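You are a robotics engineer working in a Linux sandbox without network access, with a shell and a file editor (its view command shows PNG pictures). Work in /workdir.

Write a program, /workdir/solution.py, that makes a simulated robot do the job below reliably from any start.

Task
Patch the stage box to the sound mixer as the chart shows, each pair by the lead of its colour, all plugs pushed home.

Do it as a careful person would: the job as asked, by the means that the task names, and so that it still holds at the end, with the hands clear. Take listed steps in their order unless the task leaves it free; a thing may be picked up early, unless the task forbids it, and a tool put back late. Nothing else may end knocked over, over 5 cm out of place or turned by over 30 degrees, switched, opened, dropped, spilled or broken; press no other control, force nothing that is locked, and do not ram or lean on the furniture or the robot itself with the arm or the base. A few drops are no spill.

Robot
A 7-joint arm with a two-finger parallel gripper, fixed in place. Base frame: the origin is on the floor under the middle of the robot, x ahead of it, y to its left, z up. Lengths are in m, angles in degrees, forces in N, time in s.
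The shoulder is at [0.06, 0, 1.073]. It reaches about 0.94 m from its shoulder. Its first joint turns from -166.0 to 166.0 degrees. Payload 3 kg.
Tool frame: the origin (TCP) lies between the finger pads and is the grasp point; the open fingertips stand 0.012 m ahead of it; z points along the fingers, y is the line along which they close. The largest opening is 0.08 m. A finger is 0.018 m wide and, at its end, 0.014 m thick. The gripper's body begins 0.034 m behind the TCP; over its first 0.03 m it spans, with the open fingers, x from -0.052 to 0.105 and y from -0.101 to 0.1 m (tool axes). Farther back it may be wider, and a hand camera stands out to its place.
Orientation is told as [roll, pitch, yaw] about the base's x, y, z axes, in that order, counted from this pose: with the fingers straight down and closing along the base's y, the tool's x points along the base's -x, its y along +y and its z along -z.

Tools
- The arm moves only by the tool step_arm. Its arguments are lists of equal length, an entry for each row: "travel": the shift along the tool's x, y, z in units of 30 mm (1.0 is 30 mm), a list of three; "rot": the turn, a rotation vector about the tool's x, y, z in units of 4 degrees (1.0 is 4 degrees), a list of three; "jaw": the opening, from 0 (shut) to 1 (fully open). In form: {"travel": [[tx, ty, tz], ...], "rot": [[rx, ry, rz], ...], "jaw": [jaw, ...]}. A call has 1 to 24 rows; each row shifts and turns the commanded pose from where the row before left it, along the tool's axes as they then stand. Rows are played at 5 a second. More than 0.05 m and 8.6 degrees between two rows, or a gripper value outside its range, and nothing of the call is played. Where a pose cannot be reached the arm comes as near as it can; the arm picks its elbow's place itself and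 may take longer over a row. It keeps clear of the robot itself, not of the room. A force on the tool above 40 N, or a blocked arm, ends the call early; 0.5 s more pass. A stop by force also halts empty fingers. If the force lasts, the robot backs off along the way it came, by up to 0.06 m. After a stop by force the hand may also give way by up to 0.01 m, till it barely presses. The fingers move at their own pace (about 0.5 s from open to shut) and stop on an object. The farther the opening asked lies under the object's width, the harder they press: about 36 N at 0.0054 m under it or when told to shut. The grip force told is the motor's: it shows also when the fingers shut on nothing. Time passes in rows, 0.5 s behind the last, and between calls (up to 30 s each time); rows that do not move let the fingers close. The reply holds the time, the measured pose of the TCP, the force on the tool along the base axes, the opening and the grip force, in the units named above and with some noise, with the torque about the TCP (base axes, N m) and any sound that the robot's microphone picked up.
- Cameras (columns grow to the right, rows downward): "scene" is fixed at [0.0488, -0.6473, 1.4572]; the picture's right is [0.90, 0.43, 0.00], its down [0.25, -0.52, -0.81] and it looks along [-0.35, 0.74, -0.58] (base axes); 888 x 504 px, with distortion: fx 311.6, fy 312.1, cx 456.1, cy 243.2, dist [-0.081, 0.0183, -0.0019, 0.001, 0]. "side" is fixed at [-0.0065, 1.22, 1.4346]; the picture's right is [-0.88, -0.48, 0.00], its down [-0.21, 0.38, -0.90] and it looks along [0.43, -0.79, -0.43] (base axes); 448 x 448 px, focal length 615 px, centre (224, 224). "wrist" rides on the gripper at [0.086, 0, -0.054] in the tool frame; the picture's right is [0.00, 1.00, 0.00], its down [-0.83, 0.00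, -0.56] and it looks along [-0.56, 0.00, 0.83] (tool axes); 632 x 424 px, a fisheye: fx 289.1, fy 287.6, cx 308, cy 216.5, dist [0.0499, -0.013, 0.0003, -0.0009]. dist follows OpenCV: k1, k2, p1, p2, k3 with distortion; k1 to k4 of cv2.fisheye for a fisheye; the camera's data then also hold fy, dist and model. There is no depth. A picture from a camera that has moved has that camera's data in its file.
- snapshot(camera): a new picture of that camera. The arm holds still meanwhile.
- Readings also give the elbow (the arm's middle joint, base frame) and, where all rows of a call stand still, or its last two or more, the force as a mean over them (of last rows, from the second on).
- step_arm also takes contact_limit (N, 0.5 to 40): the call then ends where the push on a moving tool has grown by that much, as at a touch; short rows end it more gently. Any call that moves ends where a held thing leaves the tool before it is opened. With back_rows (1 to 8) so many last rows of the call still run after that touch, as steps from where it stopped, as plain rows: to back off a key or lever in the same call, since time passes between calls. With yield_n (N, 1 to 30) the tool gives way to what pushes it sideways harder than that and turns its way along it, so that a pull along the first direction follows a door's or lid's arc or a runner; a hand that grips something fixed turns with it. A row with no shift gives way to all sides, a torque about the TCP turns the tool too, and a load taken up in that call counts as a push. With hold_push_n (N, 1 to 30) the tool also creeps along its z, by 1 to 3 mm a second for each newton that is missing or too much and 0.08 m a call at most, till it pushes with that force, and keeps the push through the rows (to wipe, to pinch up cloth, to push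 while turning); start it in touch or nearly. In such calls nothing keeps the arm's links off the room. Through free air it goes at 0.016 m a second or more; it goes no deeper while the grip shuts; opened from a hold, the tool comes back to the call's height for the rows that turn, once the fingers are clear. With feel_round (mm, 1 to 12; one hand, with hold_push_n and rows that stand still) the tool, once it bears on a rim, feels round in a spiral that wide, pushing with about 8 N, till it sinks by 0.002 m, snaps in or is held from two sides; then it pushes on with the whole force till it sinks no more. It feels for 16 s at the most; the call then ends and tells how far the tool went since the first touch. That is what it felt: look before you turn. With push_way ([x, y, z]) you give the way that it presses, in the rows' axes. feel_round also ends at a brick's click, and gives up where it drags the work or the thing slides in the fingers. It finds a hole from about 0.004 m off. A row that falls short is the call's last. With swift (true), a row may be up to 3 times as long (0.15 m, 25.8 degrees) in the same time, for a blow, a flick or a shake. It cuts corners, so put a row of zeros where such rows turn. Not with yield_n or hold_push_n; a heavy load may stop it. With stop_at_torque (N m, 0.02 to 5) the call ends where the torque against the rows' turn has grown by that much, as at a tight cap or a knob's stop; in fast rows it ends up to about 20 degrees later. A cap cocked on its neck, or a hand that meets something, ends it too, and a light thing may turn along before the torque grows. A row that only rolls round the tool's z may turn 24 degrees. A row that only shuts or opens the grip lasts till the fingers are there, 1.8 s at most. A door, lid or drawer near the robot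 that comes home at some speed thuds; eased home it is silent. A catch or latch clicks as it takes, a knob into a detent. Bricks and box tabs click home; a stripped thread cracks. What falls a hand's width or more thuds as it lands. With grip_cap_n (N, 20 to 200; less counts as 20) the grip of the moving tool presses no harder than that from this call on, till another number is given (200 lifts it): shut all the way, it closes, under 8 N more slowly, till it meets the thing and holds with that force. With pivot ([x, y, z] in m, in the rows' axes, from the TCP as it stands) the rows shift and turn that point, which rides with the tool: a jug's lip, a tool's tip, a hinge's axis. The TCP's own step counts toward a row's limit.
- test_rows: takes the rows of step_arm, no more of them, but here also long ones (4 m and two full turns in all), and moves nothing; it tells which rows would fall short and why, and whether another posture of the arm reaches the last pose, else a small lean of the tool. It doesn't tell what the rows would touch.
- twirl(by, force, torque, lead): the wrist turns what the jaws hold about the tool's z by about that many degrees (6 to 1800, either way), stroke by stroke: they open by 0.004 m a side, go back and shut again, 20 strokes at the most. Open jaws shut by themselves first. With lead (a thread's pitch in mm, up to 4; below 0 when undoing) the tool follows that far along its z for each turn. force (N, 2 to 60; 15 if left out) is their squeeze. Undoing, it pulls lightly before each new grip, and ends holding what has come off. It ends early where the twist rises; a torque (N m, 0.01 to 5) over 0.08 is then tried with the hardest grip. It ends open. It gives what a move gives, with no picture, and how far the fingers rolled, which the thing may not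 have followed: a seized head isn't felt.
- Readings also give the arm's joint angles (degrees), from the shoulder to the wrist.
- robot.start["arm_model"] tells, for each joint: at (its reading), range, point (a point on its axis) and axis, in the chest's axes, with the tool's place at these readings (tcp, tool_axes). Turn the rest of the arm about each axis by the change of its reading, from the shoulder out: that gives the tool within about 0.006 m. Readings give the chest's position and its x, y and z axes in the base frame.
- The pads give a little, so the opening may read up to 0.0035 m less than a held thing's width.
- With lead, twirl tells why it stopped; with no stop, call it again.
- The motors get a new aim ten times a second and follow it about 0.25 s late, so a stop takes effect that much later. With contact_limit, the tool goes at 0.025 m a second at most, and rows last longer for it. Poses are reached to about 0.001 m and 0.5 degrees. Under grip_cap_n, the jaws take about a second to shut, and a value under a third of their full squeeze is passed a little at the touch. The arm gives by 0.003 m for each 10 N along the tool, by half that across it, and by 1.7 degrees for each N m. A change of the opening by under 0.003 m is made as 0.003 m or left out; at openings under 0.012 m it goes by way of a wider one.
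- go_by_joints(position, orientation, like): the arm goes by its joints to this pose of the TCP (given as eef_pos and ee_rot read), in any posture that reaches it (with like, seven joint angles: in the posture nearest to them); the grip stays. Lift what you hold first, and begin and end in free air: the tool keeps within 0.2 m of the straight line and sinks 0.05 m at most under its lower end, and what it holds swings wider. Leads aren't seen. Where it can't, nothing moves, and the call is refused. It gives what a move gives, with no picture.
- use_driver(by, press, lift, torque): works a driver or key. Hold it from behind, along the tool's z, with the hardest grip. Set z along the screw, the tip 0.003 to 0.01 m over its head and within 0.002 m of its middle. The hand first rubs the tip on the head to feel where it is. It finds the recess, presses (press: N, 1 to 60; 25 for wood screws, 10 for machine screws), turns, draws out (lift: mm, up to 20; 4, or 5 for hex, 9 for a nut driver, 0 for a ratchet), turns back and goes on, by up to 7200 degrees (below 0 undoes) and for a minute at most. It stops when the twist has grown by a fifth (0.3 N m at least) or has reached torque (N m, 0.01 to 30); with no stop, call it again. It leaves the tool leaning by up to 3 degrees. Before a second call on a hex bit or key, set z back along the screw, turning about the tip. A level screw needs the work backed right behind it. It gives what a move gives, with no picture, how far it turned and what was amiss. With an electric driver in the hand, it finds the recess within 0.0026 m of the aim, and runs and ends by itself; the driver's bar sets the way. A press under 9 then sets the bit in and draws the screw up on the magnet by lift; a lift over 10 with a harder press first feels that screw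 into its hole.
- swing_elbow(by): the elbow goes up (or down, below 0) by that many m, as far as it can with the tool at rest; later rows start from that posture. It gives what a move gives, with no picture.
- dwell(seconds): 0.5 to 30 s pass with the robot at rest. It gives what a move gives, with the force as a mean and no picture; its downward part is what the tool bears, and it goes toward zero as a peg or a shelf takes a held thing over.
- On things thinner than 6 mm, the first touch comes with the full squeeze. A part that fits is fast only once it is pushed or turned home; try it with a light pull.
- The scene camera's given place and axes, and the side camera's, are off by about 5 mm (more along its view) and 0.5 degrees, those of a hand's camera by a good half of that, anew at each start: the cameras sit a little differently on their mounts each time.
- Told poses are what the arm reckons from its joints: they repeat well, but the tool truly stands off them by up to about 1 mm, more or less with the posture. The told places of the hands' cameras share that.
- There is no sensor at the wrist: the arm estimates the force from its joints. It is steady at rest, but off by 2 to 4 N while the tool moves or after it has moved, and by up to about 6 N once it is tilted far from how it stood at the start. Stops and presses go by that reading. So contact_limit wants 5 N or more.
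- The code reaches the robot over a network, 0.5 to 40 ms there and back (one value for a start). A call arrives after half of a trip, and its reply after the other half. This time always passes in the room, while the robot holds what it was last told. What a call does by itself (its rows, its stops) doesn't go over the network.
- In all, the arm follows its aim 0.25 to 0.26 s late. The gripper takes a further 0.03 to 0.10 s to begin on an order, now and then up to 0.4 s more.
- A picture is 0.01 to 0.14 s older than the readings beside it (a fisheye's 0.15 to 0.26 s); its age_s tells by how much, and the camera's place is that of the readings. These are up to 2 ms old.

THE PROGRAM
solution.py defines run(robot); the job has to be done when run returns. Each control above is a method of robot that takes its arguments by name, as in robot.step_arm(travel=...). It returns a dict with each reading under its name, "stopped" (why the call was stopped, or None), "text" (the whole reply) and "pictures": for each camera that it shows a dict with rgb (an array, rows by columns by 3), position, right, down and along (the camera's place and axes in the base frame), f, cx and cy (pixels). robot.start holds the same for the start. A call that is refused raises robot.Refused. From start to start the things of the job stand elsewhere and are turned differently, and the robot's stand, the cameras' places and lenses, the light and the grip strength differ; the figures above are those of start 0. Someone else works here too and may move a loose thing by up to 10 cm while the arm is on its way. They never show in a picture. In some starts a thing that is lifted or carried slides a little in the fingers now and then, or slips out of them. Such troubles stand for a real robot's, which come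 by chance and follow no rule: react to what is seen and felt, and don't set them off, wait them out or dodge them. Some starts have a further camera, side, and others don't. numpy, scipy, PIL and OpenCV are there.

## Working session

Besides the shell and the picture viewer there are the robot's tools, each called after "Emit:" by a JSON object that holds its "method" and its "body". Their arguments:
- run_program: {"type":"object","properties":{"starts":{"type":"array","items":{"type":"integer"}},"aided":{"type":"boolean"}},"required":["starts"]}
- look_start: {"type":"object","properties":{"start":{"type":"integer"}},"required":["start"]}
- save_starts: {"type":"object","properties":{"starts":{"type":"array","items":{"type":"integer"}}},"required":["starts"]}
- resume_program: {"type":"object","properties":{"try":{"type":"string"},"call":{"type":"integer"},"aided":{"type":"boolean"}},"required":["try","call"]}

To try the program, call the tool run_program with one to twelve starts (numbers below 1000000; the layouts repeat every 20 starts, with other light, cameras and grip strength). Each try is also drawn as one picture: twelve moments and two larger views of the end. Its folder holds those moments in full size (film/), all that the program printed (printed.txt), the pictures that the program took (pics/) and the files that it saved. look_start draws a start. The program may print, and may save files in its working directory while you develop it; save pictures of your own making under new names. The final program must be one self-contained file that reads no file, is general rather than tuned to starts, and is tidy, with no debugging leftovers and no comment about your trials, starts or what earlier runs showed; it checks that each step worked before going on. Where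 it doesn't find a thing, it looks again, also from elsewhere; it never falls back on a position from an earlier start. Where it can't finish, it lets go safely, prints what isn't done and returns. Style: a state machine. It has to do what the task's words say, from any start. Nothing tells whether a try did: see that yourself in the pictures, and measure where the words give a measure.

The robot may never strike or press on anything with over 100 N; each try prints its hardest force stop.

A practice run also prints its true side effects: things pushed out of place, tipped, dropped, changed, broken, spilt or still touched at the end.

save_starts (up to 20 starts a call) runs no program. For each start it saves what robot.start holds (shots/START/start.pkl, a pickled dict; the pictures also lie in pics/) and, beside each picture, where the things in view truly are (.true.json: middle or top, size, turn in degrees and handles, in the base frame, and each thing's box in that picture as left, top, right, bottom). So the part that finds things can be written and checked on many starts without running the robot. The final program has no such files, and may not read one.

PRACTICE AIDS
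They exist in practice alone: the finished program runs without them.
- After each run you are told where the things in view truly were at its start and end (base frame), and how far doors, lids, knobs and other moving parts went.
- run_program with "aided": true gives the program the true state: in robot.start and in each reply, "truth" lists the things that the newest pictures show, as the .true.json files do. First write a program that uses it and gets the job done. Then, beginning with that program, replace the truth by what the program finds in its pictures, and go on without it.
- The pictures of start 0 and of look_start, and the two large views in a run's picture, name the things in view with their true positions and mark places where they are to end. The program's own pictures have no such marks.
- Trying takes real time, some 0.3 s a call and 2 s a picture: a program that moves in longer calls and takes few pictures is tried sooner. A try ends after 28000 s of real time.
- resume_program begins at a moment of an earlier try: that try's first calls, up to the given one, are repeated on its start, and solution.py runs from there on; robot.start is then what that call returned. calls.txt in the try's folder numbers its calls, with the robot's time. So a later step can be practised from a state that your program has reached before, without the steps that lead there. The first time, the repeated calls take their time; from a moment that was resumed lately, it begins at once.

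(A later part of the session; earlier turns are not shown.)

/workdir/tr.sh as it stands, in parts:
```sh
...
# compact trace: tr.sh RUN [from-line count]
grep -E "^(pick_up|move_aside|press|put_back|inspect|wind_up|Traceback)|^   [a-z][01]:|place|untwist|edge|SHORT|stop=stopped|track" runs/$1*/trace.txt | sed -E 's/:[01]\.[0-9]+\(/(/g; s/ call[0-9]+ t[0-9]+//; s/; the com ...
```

```bash
cd /workdir && for s in 3 0 2 4; do echo == $s; grep -E "^insert|^press|push from|track|gap|feel|stop=stop|Box\(" runs/012_start$s/trace.txt | awk '/^inspect/{exit} {print}' | sed -E 's/; the commanded.*//; s/stop=stopped in row/STOP/; s/: the force on the tool changed by as much as was asked//' | cut -c1-230 | head -48; done
```

```text
== 3
   [Box(middle=array([0.4542, 0.6661, 0.7802]), yaw=np.float64(55.024574017562266)), Box(middle=array([0.6444, 0.4311, 0.7802]), yaw=np.float64(43.12172347740338))] [-0.6, 1.2, -5.7] [ 0.0144  0.3157 -0.1979]
insert ('yellow', 1) call76 t99
  push from 19.9 way 13.6: 0.6/11 2.2/12 4.2/10 5.4/10 6.2/10 7.4/11 8.8/11 9.7/10* 10.8/10 10.8/15 11.0/17 grip 26.8
  gap ('yellow', 1) 0.1 heard=snap
insert ('orange', 0) call132 t177
  push from 20.5 way 13.0: 1.4/9 3.1/9 3.5/12 5.1/14 5.4/14 7.1/11 9.0/9* 9.2/11 10.4/12 10.4/16 grip 26.7
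  gap ('orange', 0) -1.2 heard=snap
  call162 t210 {'grip_cap_n': 20} F[0.3, 1.4, 1.4] op0.0429 rot[0.1, 0.0, 40.4] heard=None STOP 1: the force on the tool passed its limit at 40 N (the readings are from after the stop)
insert ('red', 1) call202 t269
  call204 t275 {'contact_limit': 15} F[-1.4, 0.0, -0.7] op0.0128 rot[0.1, -5.7, 43.0] heard=None STOP 8
  push from 20.2 way 13.3: -0.1/4 0.0/9 0.1/10 0.8/13 1.5/13 2.3/13 3.2/13 5.7/14 6.6/15 7.3/15 8.8/14* 9.8/15 10.0/20 10.1/22 grip 27.0
  gap ('red', 1) -0.3 heard=snap
insert ('white', 0) call260 t345
  push from 19.8 way 13.7: 2.2/10 3.5/10 4.7/7 5.3/11 5.8/12 6.5/12 7.6/14 8.2/16 9.6/17* 11.0/15 11.0/18 11.8/22 grip 26.7
  gap ('white', 0) 0.6 heard=snap
insert ('blue', 0) call298 t392
  call300 t397 {'contact_limit': 15} F[-1.6, -0.9, 0.2] op0.0128 rot[-0.3, -3.4, 54.9] heard=None STOP 7
  push from 20.4 way 13.1: 0.0/7 0.1/10 0.2/14 0.4/14 2.4/9 4.2/10 5.6/11 6.7/10 7.5/10 9.4/10* 10.1/11 10.4/15 10.5/19 grip 27.0
  gap ('blue', 0) -0.1 heard=snap
insert ('white', 1) call373 t499
  push from 21.1 way 12.4: 1.5/11 2.4/11 4.2/9 5.3/10 6.5/12 7.6/13* 8.6/10 8.7/14 8.7/19 grip 27.1
  gap ('white', 1) -0.2 heard=snap
insert ('green', 1) call444 t600
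  call446 t605 {'contact_limit': 15} F[0.6, 0.0, 2.5] op0.0125 rot[0.0, -8.4, 43.7] heard=None STOP 8
  push from 20.1 way 13.4: -0.1/6 -0.1/8 -0.1/12 0.0/15 0.7/15 1.4/16 3.2/19 3.7/18 5.9/18 6.8/16 8.1/16 9.0/17 10.5/16* 10.9/18 11.0/23 12.5/24 grip 27.3
  gap ('green', 1) 0.0 heard=snap
insert ('green', 0) call504 t677
  push from 20.3 way 13.2: 1.7/10 2.9/9 4.0/8 5.2/9 6.5/9 7.8/8 9.2/10* 10.1/11 10.1/14 10.2/18 grip 27.2
  gap ('green', 0) -0.3 heard=snap
insert ('yellow', 0) call540 t722
  push from 21.2 way 12.3: 1.4/9 2.9/7 3.3/7 4.6/9 6.4/8 7.9/8* 8.6/9 8.7/13 8.9/19 grip 26.4
  gap ('yellow', 0) 0.1 heard=snap
insert ('blue', 1) call575 t766
  push from 20.5 way 13.0: 1.3/10 2.8/8 4.1/9 5.8/8 5.9/11 7.7/9 9.1/7* 10.1/8 10.1/15 10.3/19 grip 26.8
  gap ('blue', 1) -0.8 heard=snap
insert ('orange', 1) call611 t810
  push from 20.9 way 12.6: 0.0/10 1.3/8 2.9/9 4.3/10 5.1/11 5.8/10 7.2/11 8.5/9 10.0/8* 10.6/10 10.6/12 12.1/12 grip 26.9
  gap ('orange', 1) -1.8 heard=snap
  track [[1.3, 0.6], [1.2, -2.4]]
insert ('red', 0) call649 t857
  push from 20.3 way 13.2: 1.8/11 2.2/12 4.0/10 4.6/11 5.9/9 7.8/13 8.1/14* 9.5/14 10.2/16 10.7/16 grip 26.7
  gap ('red', 0) -1.0 heard=snap
  gap ('green', 0) -0.3 heard=snap
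  gap ('red', 0) -0.8 heard=snap
  gap ('yellow', 0) -0.3 heard=snap
  gap ('blue', 0) -0.2 heard=snap
  gap ('orange', 0) 0.0 heard=snap
  gap ('white', 0) -0.0 heard=snap
== 0
   [Box(middle=array([0.6452, 0.3325, 0.7809]), yaw=np.float64(5.383386274094208)), Box(middle=array([0.6397, 0.0211, 0.7809]), yaw=np.float64(0.9410842491940122))] [-1.3, -1.0, 1.0] [ 0.0732 -0.0722  0.1028]
insert ('yellow', 1) call82 t114
  push from 21.4 way 12.1: 0.5/8 2.7/8 3.4/8 4.3/8 6.3/8 6.8/8 7.9/8* 9.2/9 9.2/10 9.2/15 grip 36.2
  gap ('yellow', 1) 0.0 heard=snap
insert ('orange', 0) call140 t197
  push from 19.3 way 14.2: 0.5/12 1.4/13 3.8/10 3.9/13 5.5/13 7.0/14 8.3/13 9.4/12 10.5/14* 11.4/15 11.3/16 11.3/20 grip 35.5
  gap ('orange', 0) 0.1 heard=snap
  track [[0.1, -0.7], [0.1, -0.7]]
insert ('red', 1) call178 t243
  push from 20.5 way 13.0: 2.0/8 2.9/8 3.9/8 5.1/7 6.0/8 8.1/9 8.9/8* 9.7/9 9.9/14 9.9/17 grip 36.2
  gap ('red', 1) -0.5 heard=snap
insert ('white', 0) call232 t314
  push from 20.5 way 13.0: 0.5/10 1.9/9 3.0/9 4.2/9 5.4/9 6.6/9 7.7/9 8.9/9 9.7/10* 10.9/10 10.9/12 11.0/19 grip 35.9
  gap ('white', 0) -0.6 heard=snap
insert ('blue', 0) call270 t361
  push from 20.5 way 13.0: 1.5/9 2.8/9 3.9/10 5.1/10 6.4/10 7.7/10 9.0/11* 10.0/13 10.0/15 10.0/18 grip 36.2
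  gap ('blue', 0) -0.5 heard=snap
insert ('white', 1) call327 t440
  push from 19.9 way 13.6: 1.9/12 2.7/11 3.4/11 5.1/11 6.7/11 7.5/11 9.3/10 10.0/11* 10.5/10 10.7/14 10.8/18 grip 36.0
  gap ('white', 1) -1.2 heard=snap
insert ('green', 1) call386 t524
  push from 20.2 way 13.3: 1.8/8 2.3/8 3.4/9 4.9/9 5.9/9 7.3/10 8.4/9 9.5/10* 10.5/10 10.5/15 10.6/18 grip 36.2
  gap ('green', 1) -0.8 heard=snap
insert ('green', 0) call441 t597
  call443 t602 {'contact_limit': 15} F[2.0, 0.0, 1.7] op0.0125 rot[-0.1, -4.3, 5.2] heard=None STOP 8
  push from 17.9 way 15.6: -0.1/1 -0.1/5 -0.1/8 -0.1/12 0.4/13 1.2/15 2.2/15 2.9/15 4.2/16 5.8/17 6.9/16 8.3/15 10.3/13 11.0/15* 12.4/15 12.4/18 12.4/22 grip 35.6
  gap ('green', 0) -0.3 heard=snap
insert ('yellow', 0) call484 t647
  push from 20.5 way 13.0: 0.7/9 1.8/9 2.9/9 4.6/10 6.0/9 6.8/10 8.5/10 9.8/9* 10.3/10 10.5/13 10.6/17 grip 36.5
  gap ('yellow', 0) -1.0 heard=snap
insert ('blue', 1) call521 t692
  push from 20.4 way 13.1: 0.5/12 1.9/12 3.7/12 4.5/12 5.5/12 6.8/12 8.0/12 8.9/12 10.5/11* 10.6/13 10.7/18 10.8/22 grip 36.6
  gap ('blue', 1) -0.4 heard=snap
insert ('orange', 1) call559 t739
  push from 20.1 way 13.4: 0.9/10 2.2/9 3.1/8 4.5/8 5.9/8 6.7/9 8.2/9 9.2/9 10.4/10* 10.7/14 10.7/16 11.6/15 grip 35.4
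  gap ('orange', 1) 0.0 heard=snap
insert ('red', 0) call597 t784
  push from 20.2 way 13.3: 0.4/7 2.0/7 3.7/7 4.2/8 5.8/8 7.3/7 8.8/7 9.6/7* 10.4/10 10.5/12 10.6/15 grip 36.3
  gap ('red', 0) -0.3 heard=snap
  gap ('green', 0) -0.1 heard=snap
  gap ('red', 0) 0.1 heard=snap
  gap ('yellow', 0) 0.2 heard=snap
  gap ('blue', 0) 0.3 heard=snap
  gap ('orange', 0) -0.4 heard=snap
  gap ('white', 0) -0.5 heard=snap
  track [[0.3, -0.3], [0.3, -0.7]]
  gap ('red', 1) -0.2 heard=snap
  gap ('white', 1) -0.6 heard=snap
== 2
   [Box(middle=array([0.3958, 0.6199, 0.7807]), yaw=np.float64(46.34488541506314)), Box(middle=array([0.6209, 0.4185, 0.7807]), yaw=np.float64(44.73318715163411))] [0.9, -1.0, -2.5] [0.0845 0.1756 0.0112]
  call59 t72 {} F[-1.2, -1.0, -0.3] op0.0047 rot[0.2, 0.3, 35.8] heard=None STOP 2: the held thing left the tool
insert ('yellow', 1) call118 t164
  call120 t170 {'contact_limit': 15} F[-0.1, 0.4, 0.4] op0.0124 rot[-0.5, -3.5, 44.9] heard=None STOP 7
  push from 17.8 way 15.7: -0.1/4 -0.1/7 0.0/14 0.1/17 0.5/18 0.7/19 1.6/22 3.7/19 4.7/20 5.7/20 7.0/21 8.3/21 9.3/21 10.3/22 12.4/21 13.1/22 13.8/23* 14.8/23 15.0/27 16.3/28 grip 31.6
  gap ('yellow', 1) -4.0 heard=snap
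  track [[-1.8, -4.4], [-1.8, -0.5]]
insert ('orange', 0) call167 t222
  push from 20.4 way 13.1: 0.9/12 1.9/12 3.2/13 4.5/13 6.1/13 7.0/13 8.3/13 9.1/13* 10.1/16 10.2/20 10.3/23 grip 31.0
  gap ('orange', 0) 0.0 heard=snap
insert ('red', 1) call204 t268
  push from 20.4 way 13.1: 0.3/16 1.6/15 3.5/13 4.7/12 6.2/12 7.2/13 8.4/13 9.8/12* 10.7/14 10.7/20 11.7/19 grip 31.2
  gap ('red', 1) -2.0 heard=snap
  track [[-1.2, -1.5], [-1.2, 1.5]]
  track [[0.1, -1.0], [0.1, -1.0]]
insert ('white', 0) call262 t349
  call264 t354 {'contact_limit': 15} F[-2.9, -1.0, 0.4] op0.0126 rot[-0.1, -3.6, 45.5] heard=None STOP 8
  push from 17.3 way 16.2: 0.0/8 0.0/11 0.0/14 0.4/17 1.8/18 2.8/19 3.2/21 5.5/19 6.3/20 7.3/19 8.6/19 9.5/18 11.3/18 12.1/18 13.0/19* 13.6/20 13.6/25 13.6/28 grip 31.5
  gap ('white', 0) -0.9 heard=snap
  track [[0.4, -0.7], [0.4, -0.7]]
insert ('blue', 0) call306 t400
  push from 19.9 way 13.6: 1.0/15 2.2/15 2.8/15 3.7/16 4.8/16 5.7/18 6.4/18 7.6/18 9.1/18* 10.4/18 10.4/21 10.4/24 grip 30.7
  gap ('blue', 0) -0.1 heard=snap
insert ('white', 1) call344 t447
  push from 21.7 way 11.8: 0.9/11 1.1/12 2.2/12 3.8/11 5.3/11 6.0/12 7.8/11 8.2/12 9.6/12 11.3/12* 11.6/16 11.6/19 11.6/24 grip 30.6
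  gap ('white', 1) -2.3 heard=snap
  track [[0.2, -0.5], [0.2, -1.0]]
  track [[-0.7, 0.5], [-0.7, 0.5]]
insert ('green', 1) call401 t527
  call403 t532 {'contact_limit': 15} F[0.9, 2.3, -1.0] op0.0124 rot[-0.3, -4.5, 42.8] heard=None STOP 7
  push from 16.7 way 16.8: -0.1/1 -0.1/4 0.0/7 0.0/11 1.4/14 1.6/15 2.8/17 3.8/18 4.0/18 6.1/18 7.3/18 8.4/17 9.5/17 10.4/17 11.6/17 12.9/17* 13.5/20 13.6/25 14.9/22 grip 31.0
  gap ('green', 1) -1.5 heard=snap
  track [[0.3, -1.2], [0.3, -1.6]]
insert ('green', 0) call464 t606
  call466 t612 {'contact_limit': 15} F[0.0, -0.6, -1.1] op0.0126 rot[0.0, -4.1, 46.2] heard=None STOP 8
  push from 18.7 way 14.8: 0.0/3 0.0/7 0.0/10 0.2/16 0.6/19 0.7/19 2.5/17 4.1/17 5.2/18 6.0/18 7.6/19 8.8/19 9.9/19 11.3/19* 11.4/20 11.5/27 13.7/23 grip 30.7
  gap ('green', 0) -1.6 heard=snap
  track [[0.1, -2.1], [0.1, -1.7]]
insert ('yellow', 0) call507 t657
  push from 20.8 way 12.7: 1.2/10 2.1/10 3.4/10 4.6/11 6.1/12 7.6/10 8.1/11 9.3/11* 10.3/11 10.3/15 10.3/19 grip 30.9
  gap ('yellow', 0) -0.0 heard=snap
insert ('blue', 1) call547 t707
  push from 20.6 way 12.9: 1.8/10 2.4/11 4.3/11 4.7/12 6.1/11 7.5/10 8.2/10* 9.7/11 9.7/15 9.8/19 grip 31.3
  gap ('blue', 1) -0.0 heard=snap
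insert ('orange', 1) call583 t752
  push from 20.9 way 12.6: 1.2/12 2.2/12 3.9/12 5.0/14 5.9/13 6.6/13 7.9/14* 9.3/14 9.8/18 10.1/19 grip 31.5
  gap ('orange', 1) -1.3 heard=snap
  track [[0.9, 1.3], [0.9, -1.3]]
== 4
   [Box(middle=array([0.3601, 0.6635, 0.7804]), yaw=np.float64(40.573013464399764)), Box(middle=array([0.5676, 0.4374, 0.7804]), yaw=np.float64(43.25891246702515))] [2.2, 2.2, 4.1] [-0.1886  0.1221  0.202 ]
insert ('yellow', 1) call80 t108
  push from 21.5 way 12.0: 1.3/10 2.2/10 3.7/10 4.7/10 6.2/10 7.4/10* 7.8/11 7.9/16 7.9/18 grip 31.9
  gap ('yellow', 1) 0.1 heard=snap
  track [[-0.8, 0.4], [-0.8, 0.4]]
insert ('orange', 0) call134 t185
  push from 20.0 way 13.5: 0.7/14 2.1/13 2.6/14 3.2/16 3.8/18 4.8/18 6.2/17 7.4/17 9.0/17 10.2/16 11.3/17* 12.2/18 12.2/21 12.3/24 grip 32.1
  gap ('orange', 0) 0.0 heard=snap
insert ('red', 1) call192 t258
  push from 20.8 way 12.7: 1.1/8 2.6/8 3.5/8 5.2/8 6.0/8 7.0/8 8.3/9* 8.8/12 8.8/15 9.0/19 grip 32.2
  gap ('red', 1) 0.4 heard=snap
  track [[0.5, -0.2], [0.5, -0.7]]
  track [[-0.9, 1.0], [-0.9, 1.0]]
  track [[1.0, -1.0], [1.0, -1.0]]
insert ('white', 0) call246 t333
  push from 19.7 way 13.8: 0.7/12 2.3/10 3.3/10 4.2/11 6.2/9 7.2/10 7.8/10 9.6/10* 10.9/10 11.0/14 11.1/17 grip 31.8
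  gap ('white', 0) -1.3 heard=snap
insert ('blue', 0) call283 t379
  push from 19.9 way 13.6: 1.4/11 2.0/11 3.3/12 4.3/11 5.6/12 6.6/11 8.3/13 8.8/13 9.9/15* 10.6/15 10.6/18 10.7/21 grip 32.0
  gap ('blue', 0) -0.2 heard=snap
insert ('white', 1) call357 t486
  push from 21.6 way 11.9: 1.3/9 2.4/9 3.8/9 5.0/9 6.4/8 7.8/8* 8.3/11 8.3/15 8.3/19 grip 32.2
  gap ('white', 1) 0.1 heard=snap
insert ('green', 1) call446 t619
  push from 20.0 way 13.5: 1.1/17 2.8/15 3.3/15 4.9/15 6.0/15 7.3/16 8.4/16 9.6/16 10.8/15* 11.3/17 11.3/19 11.4/23 grip 31.8
  gap ('green', 1) -0.4 heard=snap
  track [[0.4, -0.6], [0.4, -1.0]]
insert ('green', 0) call502 t696
  push from 20.5 way 13.0: 1.8/10 3.2/10 4.4/10 5.9/10 7.0/9 8.1/9* 9.3/9 9.6/12 9.6/17 grip 31.7
  gap ('green', 0) 0.3 heard=snap
  track [[1.3, 0.3], [1.3, 0.3]]
insert ('yellow', 0) call555 t771
  push from 20.9 way 12.6: 1.2/10 2.5/10 3.7/9 4.7/10 6.4/10 7.4/10 8.4/10* 9.6/10 9.9/13 10.0/16 grip 31.8
  gap ('yellow', 0) 0.4 heard=snap
  track [[-1.1, -0.2], [-1.1, -0.2]]
insert ('blue', 1) call591 t816
  push from 20.8 way 12.7: 1.3/10 2.5/10 3.9/10 4.9/9 6.4/10 7.1/9 8.4/10* 9.6/11 9.7/15 9.8/19 grip 32.4
  gap ('blue', 1) 1.4 heard=snap
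insert ('orange', 1) call627 t861
  push from 20.7 way 12.8: 0.6/13 1.0/14 1.6/16 3.7/17 4.4/18 6.1/16 6.7/16 7.6/16 8.8/17 10.8/16* 11.1/17 12.5/16 13.1/17 grip 31.4
  gap ('orange', 1) -1.8 heard=snap
  track [[1.1, 0.4], [1.1, -3.1]]
insert ('red', 0) call666 t909
  push from 20.2 way 13.3: 1.2/11 2.8/12 4.5/12 5.2/12 6.9/11 7.3/12 9.6/11* 9.7/12 9.7/15 10.8/16 grip 32.0
  gap ('red', 0) -0.2 heard=snap
  track [[-0.3, -0.9], [-0.3, -0.5]]
  gap ('green', 0) -0.4 heard=snap
  gap ('red', 0) -0.4 heard=snap
```

```bash
cd /workdir && grep -B22 -A3 "^put_back" runs/012_start0/trace.txt | cut -c1-200; echo ======; grep -B14 -A22 "^put_back" runs/012_start4/trace.txt | cut -c1-200; echo =====;  grep -B8 -A3 "40 N" runs/012_start3/trace.txt | cut -c1-200; echo ====; grep -B8 -A3 "left the tool" runs/012_start2/trace.txt | cut -c1-200; cat show.py
```

```text
check ('white', 1) call342 t456
  pic 59
  fit white d[4.2, 0.2, 0.9] yaw-0.5 slope0.3 z0.7818 s0.97
  fit white d[10.4, 0.2, 0.6] yaw0.4 slope0.1 z0.7816 s0.75
  gap ('white', 1) -1.2 heard=snap
scan  call344 t457
  pic 60
  pic 61
   r0:0.96(-362,104,94) o1:0.93(407,131,-79) y0:0.95(-375,228,92) g0:0.94(-352,29,84) g1:0.82(195,143,-97) b1:0.97(352,174,-93)
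choose  call351 t464
pick_up ('green', 1) call351 t464
  pic 62
  fit green d[-1.8, -0.0, -0.0] yaw4.2 slope-0.0 z0.7479 s0.88
  fit green d[-1.3, -0.0, -0.5] yaw4.3 slope-0.5 z0.7474 s0.89
  call357 t475 {'grip_cap_n': 200} F[-2.0, -2.6, 7.4] op0.0125 rot[-0.3, -3.7, -95.5] heard=None stop=None 
  pic 63
  fit green d[0.6, 0.1, 0.1] yaw0.1 slope-0.1 z0.8274 s0.93
carry ('green', 1) call359 t477
aim ('green', 1) call361 t484
  pic 64
  fit green d[0.0, 0.1, -0.3] yaw-0.4 slope0.5 z0.7807 s0.92
  held [-1.5, 0.2, 12.3] [-0.9974 -0.0054  0.0712] hole [-0.7, 40.0, 0.0]
put_back ('green', 1) call362 t484
let_go ('green', 1) call364 t491
scan  call366 t494
  pic 65
======
   r0:0.97(-356,134,112) o1:0.94(392,140,-82) y0:0.95(-394,165,87) g0:0.95(-339,19,79) g1:0.91(202,159,-94) b1:0.97(339,101,-79)
choose  call379 t509
pick_up ('green', 1) call379 t509
  pic 68
  fit green d[-2.0, 0.3, 0.0] yaw-1.6 slope-0.0 z0.7474 s0.94
  fit green d[-3.5, 0.4, 1.7] yaw-2.1 slope-1.5 z0.7491 s0.95
  call385 t520 {'grip_cap_n': 200} F[0.8, -2.3, 5.0] op0.0124 rot[-0.2, -2.4, -54.0] heard=None stop=None 
  pic 69
  fit green d[-0.6, -0.5, -0.6] yaw-0.4 slope-0.4 z0.8266 s0.93
carry ('green', 1) call387 t522
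aim ('green', 1) call389 t528
  pic 70
  fit green d[1.3, -0.2, -1.2] yaw0.2 slope1.8 z0.7791 s0.96
  held [-2.2, -0.8, 12.2] [-0.9997 -0.0029  0.0242] hole [-27.3, 29.0, 0.2]
put_back ('green', 1) call390 t528
let_go ('green', 1) call392 t536
scan  call394 t540
  pic 71
  pic 72
   r0:0.97(-356,135,111) o1:0.94(392,141,-80) y0:0.95(-394,164,85) g0:0.95(-334,18,77) g1:0.91(205,161,-87) b1:0.98(324,106,-75)
choose  call401 t549
pick_up ('green', 1) call401 t549
  pic 73
  fit green d[-2.4, 0.2, 0.0] yaw-1.0 slope0.0 z0.7474 s0.97
  fit green d[-3.8, 0.3, 1.6] yaw-1.1 slope-1.3 z0.7491 s0.97
let_go ('green', 1) call406 t558
scan  call408 t561
  pic 74
  pic 75
   r0:0.97(-356,136,110) o1:0.95(393,141,-80) y0:0.95(-394,165,85) g1:0.95(205,164,-83) g0:0.95(-333,18,79) b1:0.98(324,106,-75)
choose  call415 t570
move_aside ('green', 1) call415 t570
  pic 76
  fit green d[-0.6, -1.0, 0.0] yaw-3.6 slope0.0 z0.7474 s0.93
  fit green d[-0.8, -2.3, 1.0] yaw-2.3 slope-0.3 z0.7485 s0.91
  place ('green', 1) False grasp op0.044 yaw5 lean0 room43.0 -> ([203.3, 192.8], -8) 0.2s
  call422 t582 {'grip_cap_n': 20} F[0.9, -1.5, 0.7] op0.0291 rot[0.0, -0.1, 47.6] heard=None stop=None 
=====
  pic 31
   r1:0.97(198,78,-87) r0:0.96(-362,119,92) o1:0.92(436,142,-85) y0:0.95(-378,237,93) g0:0.96(-351,83,92) g1:0.95(208,35,-86) b1:0.97(324,86,-70) b0:0.96(-227,179,91) w0:1.00(-209,91,84) w1:0.95(352,4
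choose  call155 t201
move_aside ('red', 1) call155 t201
  pic 32
  fit red d[-0.2, 1.0, 0.0] yaw0.7 slope0.0 z0.7472 s0.94
  fit red d[-0.3, 0.2, 1.2] yaw1.1 slope-0.3 z0.7484 s0.93
  place ('red', 1) False grasp op0.044 yaw2 lean0 room23.2 -> ([197.1, 160.2], -6) 0.1s
  call162 t210 {'grip_cap_n': 20} F[0.3, 1.4, 1.4] op0.0429 rot[0.1, 0.0, 40.4] heard=None stop=stopped in row 1: the force on the tool passed its limit at 40 N (the readings are from after the stop);
let_go ('red', 1) call162 t210
scan  call164 t213
  pic 33
====
   r1:0.99(171,106,-92) r0:0.94(-388,58,82) o1:0.98(210,190,-100) o0:0.98(-345,198,88) y0:0.99(-227,178,97) y1:0.98(324,225,-80) g0:0.95(-279,20,84) g1:0.93(280,50,-97) b0:0.99(-186,136,82) b1:0.96(37
choose  call51 t58
move_aside ('orange', 1) call51 t58
  pic 14
  fit orange d[-0.6, 0.0, 0.0] yaw3.9 slope0.0 z0.7477 s0.91
  fit orange d[-0.5, 0.1, 0.0] yaw2.4 slope1.6 z0.7477 s0.91
  place ('orange', 1) True grasp op0.044 yaw-12 lean0 room43.0 -> ([390.8, 145.3], -2) 0.4s
  call58 t71 {'grip_cap_n': 20} F[-1.3, -0.7, 0.2] op0.0292 rot[-0.3, 0.0, 35.8] heard=None stop=None 
  call59 t72 {} F[-1.2, -1.0, -0.3] op0.0047 rot[0.2, 0.3, 35.8] heard=None stop=stopped in row 2: the held thing left the tool; the commanded pose is now the measured one 
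let_go ('orange', 1) call59 t72
scan  call61 t74
  pic 15
from common_dev import *
from core import *
import sys
L,V=run_views(sys.argv[1],View)
ims=[]
for i in map(int,sys.argv[2:]):
    v=V[i]; im=v.rgb.copy()
    for g,p,_ in L[i].get('fits',[]):
        for q in v.project(outline_of(Plug(**p),v.position,L[i]["state"] not in ("release","check","inspect"))[0]): cv2.circle(im,(int(q[0]*16),int(q[1]*16)),8,(255,0,255),-1,shift=4)
    cv2.putText(im,f"{i} {L[i]['state']} {L[i]['end']}",(4,14),0,0.5,(255,0,255)); ims.append(im)
sv('a',sheet(ims,2 if len(ims)<5 else 3))
```

```bash
cd /workdir && python3 show.py 012_start4 68 69 73 76 && cp view/a.png view/b.png && python3 show.py 012_start0 62 63 && cp view/a.png view/c.png && python3 show.py 012_start3 32 33
```

```text
(no output)
```

View /workdir/view/b.png

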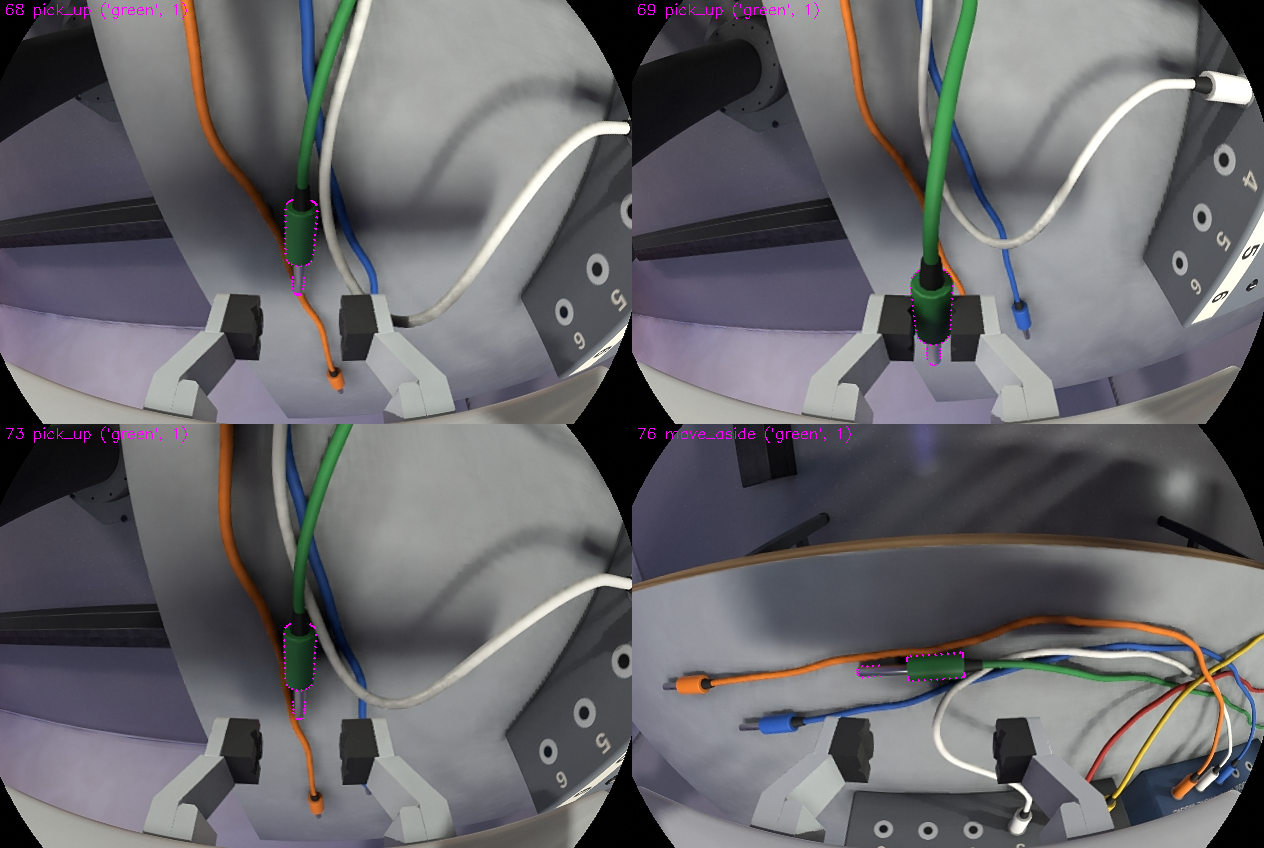

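View /workdir/view/c.png

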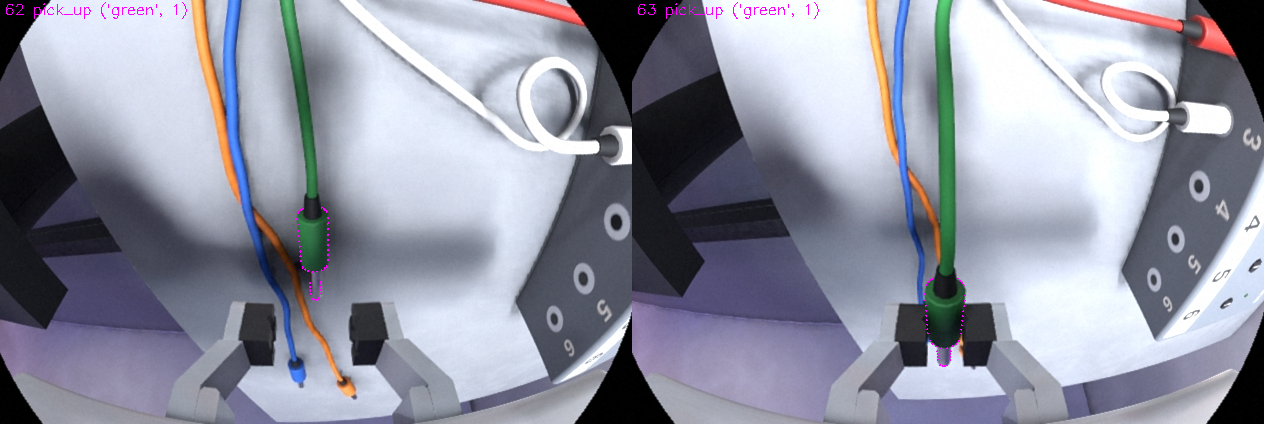

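Emit:
{"method": "run_program", "body": {"starts": [21,25,26,27,28,29,30,31], "aided": true}}

```text
start 21: the program ran to its end; ended at 815 s after 621 calls; force stops 0; side effects: none; picture: runs/013_start21/film.png
truly, at the start (base frame, m): red lead middle [0.278, 0.461, 0.743]; red plug middle [0.08, 0.673, 0.747], turned -137.0 degrees; red plug middle [0.477, 0.251, 0.747], turned 44.0 degrees; yellow lead middle [0.361, 0.267, 0.745]; yellow plug middle [0.139, 0.45, 0.747], turned -135.0 degrees; yellow plug middle [0.596, 0.098, 0.747], turned 53.0 degrees; green lead middle [0.325, 0.512, 0.743]; green plug middle [0.125, 0.723, 0.747], turned -136.0 degrees; green plug middle [0.522, 0.3, 0.747], turned 44.0 degrees; blue lead middle [0.331, 0.372, 0.743]; blue plug middle [0.125, 0.576, 0.747], turned 60.0 degrees; blue plug middle [0.537, 0.168, 0.747], turned -137.0 degrees; white lead middle [0.448, 0.406, 0.743]; white plug middle [0.248, 0.617, 0.747], turned -138.0 degrees; white plug middle [0.648, 0.197, 0.747], turned 43.0 degrees; orange lead middle [0.244, 0.401, 0.743]
truly, at the end (base frame, m): red lead middle [0.258, 0.468, 0.759]; red plug middle [0.226, 0.665, 0.78], turned -56.0 degrees; red plug middle [0.485, 0.434, 0.78], turned 129.0 degrees; yellow lead middle [0.254, 0.452, 0.759]; yellow plug middle [0.254, 0.636, 0.78], turned 129.0 degrees; yellow plug middle [0.461, 0.466, 0.78], turned 129.0 degrees; green lead middle [0.315, 0.406, 0.755]; green plug middle [0.282, 0.608, 0.78], turned -45.0 degrees; green plug middle [0.534, 0.371, 0.78], turned -55.0 degrees; blue lead middle [0.342, 0.368, 0.758]; blue plug middle [0.311, 0.58, 0.78], turned 120.0 degrees; blue plug middle [0.558, 0.339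, 0.78], turned -55.0 degrees; white lead middle [0.346, 0.359, 0.757]; white plug middle [0.339, 0.551, 0.78], turned 132.0 degrees; white plug middle [0.51, 0.402, 0.78], turned -53.0 degrees; orange lead middle [0.37, 0.322, 0.757]
All leads are plugged in as the chart shows.
dro1 moo0 o0 dry0 y1 r1 mow0 w0 b0 mog1 w1 g1 mog0 g0 y0 b1 o1 r0 | pics 107 calls 621 cpu 35

start 25: the program ran to its end; ended at 798 s after 645 calls; force stops 0; side effects: none; picture: runs/013_start25/film.png
truly, at the start (base frame, m): red lead middle [0.396, 0.481, 0.743]; red plug middle [0.192, 0.687, 0.747], turned -136.0 degrees; red plug middle [0.602, 0.277, 0.747], turned 46.0 degrees; yellow lead middle [0.399, 0.325, 0.743]; yellow plug middle [0.195, 0.532, 0.747], turned -137.0 degrees; yellow plug middle [0.604, 0.12, 0.747], turned 47.0 degrees; green lead middle [0.46, 0.517, 0.743]; green plug middle [0.253, 0.721, 0.747], turned -135.0 degrees; green plug middle [0.668, 0.315, 0.747], turned 46.0 degrees; blue lead middle [0.43, 0.402, 0.743]; blue plug middle [0.225, 0.607, 0.747], turned 55.0 degrees; blue plug middle [0.635, 0.197, 0.747], turned -137.0 degrees; white lead middle [0.539, 0.363, 0.743]; white plug middle [0.33, 0.564, 0.747], turned 54.0 degrees; white plug middle [0.748, 0.162, 0.747], turned 59.0 degrees; orange lead middle [0.347, 0.412, 0.743]
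truly, at the end (base frame, m): red lead middle [0.357, 0.502, 0.759]; red plug middle [0.323, 0.693, 0.78], turned 11.0 degrees; red plug middle [0.586, 0.477, 0.78], turned 131.0 degrees; yellow lead middle [0.353, 0.486, 0.759]; yellow plug middle [0.351, 0.665, 0.78], turned 131.0 degrees; yellow plug middle [0.561, 0.508, 0.78], turned 131.0 degrees; green lead middle [0.421, 0.439, 0.756]; green plug middle [0.379, 0.636, 0.78], turned 132.0 degrees; green plug middle [0.637, 0.415, 0.78], turned 131.0 degrees; blue lead middle [0.445, 0.4, 0.759]; blue plug middle [0.406, 0.607, 0.78], turned -40.0 degrees; blue plug middle [0.662, 0.384, 0.78], turned -53.0 degrees; white lead middle [0.445, 0.409, 0.756]; white plug middle [0.434, 0.578, 0.78], turned -43.0 degrees; white plug middle [0.611, 0.446, 0.78], turned -50.0 degrees; orange lead middle [0.472, 0.356, 0.759]
All leads are plugged in as the chart shows.
dry0 dry0 y1 dro1 o0 r1 mow0 w0 b0 mog1 w1 g1 mog0 g0 y0 b1 o1 r0 | pics 107 calls 645 cpu 35

start 26: the program ran to its end; ended at 756 s after 595 calls; force stops 0; side effects: none; picture: runs/013_start26/film.png
truly, at the start (base frame, m): red lead middle [0.4, 0.431, 0.743]; red plug middle [0.201, 0.642, 0.747], turned -137.0 degrees; red plug middle [0.6, 0.221, 0.747], turned 44.0 degrees; yellow lead middle [0.45, 0.194, 0.747]; yellow plug middle [0.252, 0.404, 0.747], turned 38.0 degrees; yellow plug middle [0.663, 0.001, 0.747], turned -135.0 degrees; green lead middle [0.442, 0.479, 0.743]; green plug middle [0.244, 0.69, 0.747], turned -137.0 degrees; green plug middle [0.643, 0.27, 0.747], turned 44.0 degrees; blue lead middle [0.415, 0.272, 0.745]; blue plug middle [0.21, 0.468, 0.747], turned 62.0 degrees; blue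 plug middle [0.601, 0.052, 0.747], turned -130.0 degrees; white lead middle [0.506, 0.365, 0.743]; white plug middle [0.295, 0.564, 0.747], turned 56.0 degrees; white plug middle [0.718, 0.167, 0.747], turned 59.0 degrees; orange lead middle [0.391, 0.365, 0.743]
truly, at the end (base frame, m): red lead middle [0.36, 0.425, 0.758]; red plug middle [0.325, 0.629, 0.78], turned -49.0 degrees; red plug middle [0.58, 0.396, 0.78], turned 135.0 degrees; yellow lead middle [0.348, 0.412, 0.761]; yellow plug middle [0.352, 0.599, 0.78], turned 135.0 degrees; yellow plug middle [0.552, 0.425, 0.78], turned -44.0 degrees; green lead middle [0.414, 0.38, 0.756]; green plug middle [0.378, 0.569, 0.78], turned -47.0 degrees; green plug middle [0.635, 0.338, 0.78], turned 154.0 degrees; blue lead middle [0.442, 0.332, 0.759]; blue plug middle [0.404, 0.539, 0.78], turned -46.0 degrees; blue plug middle [0.662, 0.309, 0.78], turned -48.0 degrees; white lead middle [0.473, 0.382, 0.758]; white plug middle [0.431, 0.509, 0.78], turned 128.0 degrees; white plug middle [0.607, 0.366, 0.78], turned -46.0 degrees; orange lead middle [0.476, 0.282, 0.757]
All leads are plugged in as the chart shows.
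dry0 y1 dro1 o0 r1 mow0 w0 b0 mog1 w1 g1 mog0 g0 b1 y0 o1 r0 | pics 104 calls 595 cpu 31

start 27: the program ran to its end; ended at 903 s after 724 calls; force stops 0; side effects: none; picture: runs/013_start27/film.png
truly, at the start (base frame, m): red lead middle [0.4, 0.561, 0.744]; red plug middle [0.243, 0.804, 0.747], turned -147.0 degrees; red plug middle [0.528, 0.304, 0.747], turned -1.0 degrees; yellow lead middle [0.385, 0.346, 0.743]; yellow plug middle [0.174, 0.545, 0.747], turned -135.0 degrees; yellow plug middle [0.597, 0.148, 0.747], turned 49.0 degrees; green lead middle [0.419, 0.518, 0.744]; green plug middle [0.2, 0.708, 0.747], turned -133.0 degrees; green plug middle [0.636, 0.326, 0.747], turned 48.0 degrees; blue lead middle [0.528, 0.376, 0.743]; blue plug middle [0.314, 0.56, 0.749], turned 125.0 degrees; blue plug middle [0.757, 0.202, 0.747], turned 54.0 degrees; white lead middle [0.481, 0.416, 0.744]; white plug middle [0.26, 0.589, 0.748], turned 75.0 degrees; white plug middle [0.682, 0.209, 0.747], turned -132.0 degrees; orange lead middle [0.352, 0.468, 0.743]
truly, at the end (base frame, m): red lead middle [0.374, 0.512, 0.757]; red plug middle [0.341, 0.727, 0.78], turned 101.0 degrees; red plug middle [0.588, 0.467, 0.78], turned 137.0 degrees; yellow lead middle [0.362, 0.499, 0.759]; yellow plug middle [0.368, 0.696, 0.78], turned 46.0 degrees; yellow plug middle [0.56, 0.495, 0.78], turned 142.0 degrees; green lead middle [0.427, 0.461, 0.761]; green plug middle [0.394, 0.666, 0.78], turned 131.0 degrees; green plug middle [0.645, 0.41, 0.78], turned 135.0 degrees; blue lead middle [0.457, 0.422, 0.757]; blue plug middle [0.42, 0.636, 0.78], turned -43.0 degrees; blue plug middle [0.673, 0.382, 0.78], turned -47.0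 degrees; white lead middle [0.423, 0.425, 0.756]; white plug middle [0.447, 0.606, 0.78], turned -47.0 degrees; white plug middle [0.616, 0.439, 0.78], turned -46.0 degrees; orange lead middle [0.484, 0.373, 0.759]
All leads are plugged in as the chart shows.
dry0 y1 dro1 moo0 o0 w0 mor1 r1 b0 mog1 w1 g1 g0 y0 mob1 b1 o1 pro1 mor0 r0 pro1 | pics 121 calls 724 cpu 37

start 28: the program ran to its end; ended at 840 s after 651 calls; force stops 0; side effects: none; picture: runs/013_start28/film.png
truly, at the start (base frame, m): red lead middle [0.346, 0.53, 0.744]; red plug middle [0.144, 0.738, 0.747], turned -135.0 degrees; red plug middle [0.547, 0.321, 0.747], turned 47.0 degrees; yellow lead middle [0.368, 0.384, 0.743]; yellow plug middle [0.149, 0.575, 0.747], turned -133.0 degrees; yellow plug middle [0.587, 0.194, 0.747], turned 52.0 degrees; green lead middle [0.391, 0.589, 0.744]; green plug middle [0.195, 0.8, 0.747], turned -138.0 degrees; green plug middle [0.582, 0.373, 0.747], turned 47.0 degrees; blue lead middle [0.491, 0.426, 0.743]; blue plug middle [0.248, 0.584, 0.747], turned 57.0 degrees; blue plug middle [0.733, 0.267, 0.747], turned -125.0 degrees; white lead middle [0.544, 0.447, 0.743]; white plug middle [0.3, 0.602, 0.747], turned 52.0 degrees; white plug middle [0.781, 0.281, 0.747], turned -124.0 degrees; orange lead middle [0.33, 0.473, 0.743]
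truly, at the end (base frame, m): red lead middle [0.322, 0.542, 0.758]; red plug middle [0.286, 0.753, 0.78], turned -42.0 degrees; red plug middle [0.533, 0.504, 0.78], turned 143.0 degrees; yellow lead middle [0.312, 0.524, 0.758]; yellow plug middle [0.315, 0.724, 0.78], turned -41.0 degrees; yellow plug middle [0.501, 0.529, 0.78], turned -59.0 degrees; green lead middle [0.384, 0.49, 0.757]; green plug middle [0.343, 0.696, 0.78], turned 134.0 degrees; green plug middle [0.595, 0.454, 0.78], turned 142.0 degrees; blue lead middle [0.415, 0.453, 0.761]; blue plug middle [0.372, 0.668, 0.78], turned -41.0 degrees; blue plug middle [0.626, 0.429, 0.78], turned -40.0 degrees; white lead middle [0.43, 0.439, 0.756]; white plug middle [0.4, 0.64, 0.78], turned -43.0 degrees; white plug middle [0.563, 0.478, 0.78], turned -39.0 degrees; orange lead middle [0.45, 0.409, 0.758]
All leads are plugged in as the chart shows.
dry0 y1 dro1 moo0 o0 r1 mow0 w0 b0 mog1 w1 g1 mog0 g0 y0 mob1 b1 o1 r0 | pics 110 calls 651 cpu 35

start 29: the program ran to its end; ended at 740 s after 580 calls; force stops 0; side effects: none; picture: runs/013_start29/film.png
truly, at the start (base frame, m): red lead middle [0.355, 0.521, 0.743]; red plug middle [0.153, 0.728, 0.747], turned -136.0 degrees; red plug middle [0.559, 0.314, 0.747], turned 45.0 degrees; yellow lead middle [0.391, 0.372, 0.743]; yellow plug middle [0.183, 0.575, 0.747], turned -136.0 degrees; yellow plug middle [0.599, 0.17, 0.747], turned 48.0 degrees; green lead middle [0.41, 0.564, 0.743]; green plug middle [0.205, 0.77, 0.747], turned -136.0 degrees; green plug middle [0.625, 0.371, 0.747], turned 52.0 degrees; blue lead middle [0.428, 0.422, 0.743]; blue plug middle [0.221, 0.626, 0.747], turned 55.0 degrees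; blue plug middle [0.634, 0.219, 0.747], turned -137.0 degrees; white lead middle [0.505, 0.437, 0.743]; white plug middle [0.282, 0.623, 0.747], turned 67.0 degrees; white plug middle [0.729, 0.253, 0.747], turned -133.0 degrees; orange lead middle [0.306, 0.478, 0.743]
truly, at the end (base frame, m): red lead middle [0.342, 0.529, 0.757]; red plug middle [0.306, 0.737, 0.78], turned -41.0 degrees; red plug middle [0.559, 0.5, 0.78], turned 132.0 degrees; yellow lead middle [0.334, 0.518, 0.758]; yellow plug middle [0.336, 0.711, 0.78], turned -35.0 degrees; yellow plug middle [0.533, 0.531, 0.78], turned 173.0 degrees; green lead middle [0.398, 0.487, 0.755]; green plug middle [0.366, 0.685, 0.78], turned -40.0 degrees; green plug middle [0.611, 0.44, 0.78], turned 134.0 degrees; blue lead middle [0.426, 0.44, 0.757]; blue plug middle [0.396, 0.658, 0.78], turned 135.0 degrees; blue plug middle [0.637, 0.409, 0.78], turned -52.0 degrees; white lead middle [0.454, 0.451, 0.755]; white plug middle [0.427, 0.632, 0.78], turned -39.0 degrees; white plug middle [0.585, 0.47, 0.78], turned -49.0 degrees; orange lead middle [0.458, 0.398, 0.757]
All leads are plugged in as the chart shows.
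dry0 y1 dro1 o0 r1 w0 b0 mog1 w1 g1 mog0 g0 y0 b1 o1 r0 | pics 101 calls 580 cpu 30

start 30: the program ran to its end; ended at 802 s after 633 calls; force stops 0; side effects: none; picture: runs/013_start30/film.png
truly, at the start (base frame, m): red lead middle [0.374, 0.574, 0.743]; red plug middle [0.174, 0.785, 0.747], turned -136.0 degrees; red plug middle [0.58, 0.371, 0.747], turned 48.0 degrees; yellow lead middle [0.399, 0.415, 0.743]; yellow plug middle [0.19, 0.616, 0.747], turned -135.0 degrees; yellow plug middle [0.61, 0.216, 0.747], turned 49.0 degrees; green lead middle [0.415, 0.621, 0.743]; green plug middle [0.208, 0.824, 0.747], turned -135.0 degrees; green plug middle [0.624, 0.419, 0.747], turned 46.0 degrees; blue lead middle [0.46, 0.432, 0.743]; blue plug middle [0.264, 0.647, 0.747], turned 56.0 degrees; blue plug middle [0.655, 0.218, 0.747], turned -140.0 degrees; white lead middle [0.479, 0.489, 0.743]; white plug middle [0.276, 0.695, 0.747], turned 54.0 degrees; white plug middle [0.682, 0.281, 0.747], turned 51.0 degrees; orange lead middle [0.339, 0.541, 0.743]
truly, at the end (base frame, m): red lead middle [0.355, 0.553, 0.756]; red plug middle [0.325, 0.767, 0.78], turned -44.0 degrees; red plug middle [0.561, 0.526, 0.78], turned 138.0 degrees; yellow lead middle [0.345, 0.542, 0.757]; yellow plug middle [0.356, 0.741, 0.78], turned -34.0 degrees; yellow plug middle [0.532, 0.553, 0.78], turned 139.0 degrees; green lead middle [0.415, 0.519, 0.756]; green plug middle [0.386, 0.716, 0.78], turned -32.0 degrees; green plug middle [0.618, 0.47, 0.78], turned 137.0 degrees; blue lead middle [0.444, 0.469, 0.758]; blue plug middle [0.417, 0.69, 0.78], turned 121.0 degrees; blue plug middle [0.647, 0.443, 0.78], turned -46.0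 degrees; white lead middle [0.491, 0.492, 0.754]; white plug middle [0.448, 0.664, 0.78], turned -37.0 degrees; white plug middle [0.589, 0.498, 0.78], turned -43.0 degrees; orange lead middle [0.477, 0.428, 0.758]
All leads are plugged in as the chart shows.
dry0 y1 dro1 o0 mor1 r1 mow0 w0 b0 mog1 w1 g1 mog0 g0 y0 b1 o1 r0 | pics 107 calls 633 cpu 34

start 31: the program ran to its end; ended at 883 s after 669 calls; force stops 0; side effects: none; picture: runs/013_start31/film.png
truly, at the start (base frame, m): red lead middle [0.296, 0.441, 0.743]; red plug middle [0.09, 0.644, 0.747], turned 44.0 degrees; red plug middle [0.485, 0.222, 0.747], turned -146.0 degrees; yellow lead middle [0.328, 0.283, 0.743]; yellow plug middle [0.126, 0.491, 0.747], turned -137.0 degrees; yellow plug middle [0.531, 0.076, 0.747], turned 47.0 degrees; green lead middle [0.343, 0.497, 0.744]; green plug middle [0.154, 0.717, 0.747], turned -140.0 degrees; green plug middle [0.53, 0.275, 0.747], turned 35.0 degrees; blue lead middle [0.357, 0.357, 0.743]; blue plug middle [0.148, 0.558, 0.747], turned 74.0 degrees; blue plug middle [0.568, 0.159, 0.747], turned -147.0 degrees; white lead middle [0.471, 0.348, 0.743]; white plug middle [0.242, 0.526, 0.747], turned 64.0 degrees; white plug middle [0.701, 0.17, 0.747], turned 109.0 degrees; orange lead middle [0.271, 0.367, 0.743]
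truly, at the end (base frame, m): red lead middle [0.279, 0.427, 0.758]; red plug middle [0.26, 0.622, 0.78], turned -37.0 degrees; red plug middle [0.504, 0.396, 0.78], turned -56.0 degrees; yellow lead middle [0.281, 0.41, 0.758]; yellow plug middle [0.291, 0.597, 0.78], turned -36.0 degrees; yellow plug middle [0.48, 0.428, 0.78], turned 132.0 degrees; green lead middle [0.34, 0.374, 0.758]; green plug middle [0.322, 0.572, 0.78], turned -37.0 degrees; green plug middle [0.551, 0.331, 0.78], turned 127.0 degrees; blue lead middle [0.366, 0.333, 0.759]; blue plug middle [0.354, 0.548, 0.78], turned -27.0 degrees; blue plug middle [0.575, 0.299, 0.78], turned -54.0 degrees; white lead middle [0.386, 0.328, 0.757]; white plug middle [0.385, 0.523, 0.78], turned -35.0 degrees; white plug middle [0.528, 0.363, 0.78], turned -54.0 degrees; orange lead middle [0.399, 0.29, 0.759]
All leads are plugged in as the chart shows.
dry0 y1 dro1 o0 r1 mow0 w0 b0 mog1 mow1 w1 g1! g1! mog1 g1 mog0 g0 y0 b1 o1 r0 | pics 116 calls 669 cpu 39
```

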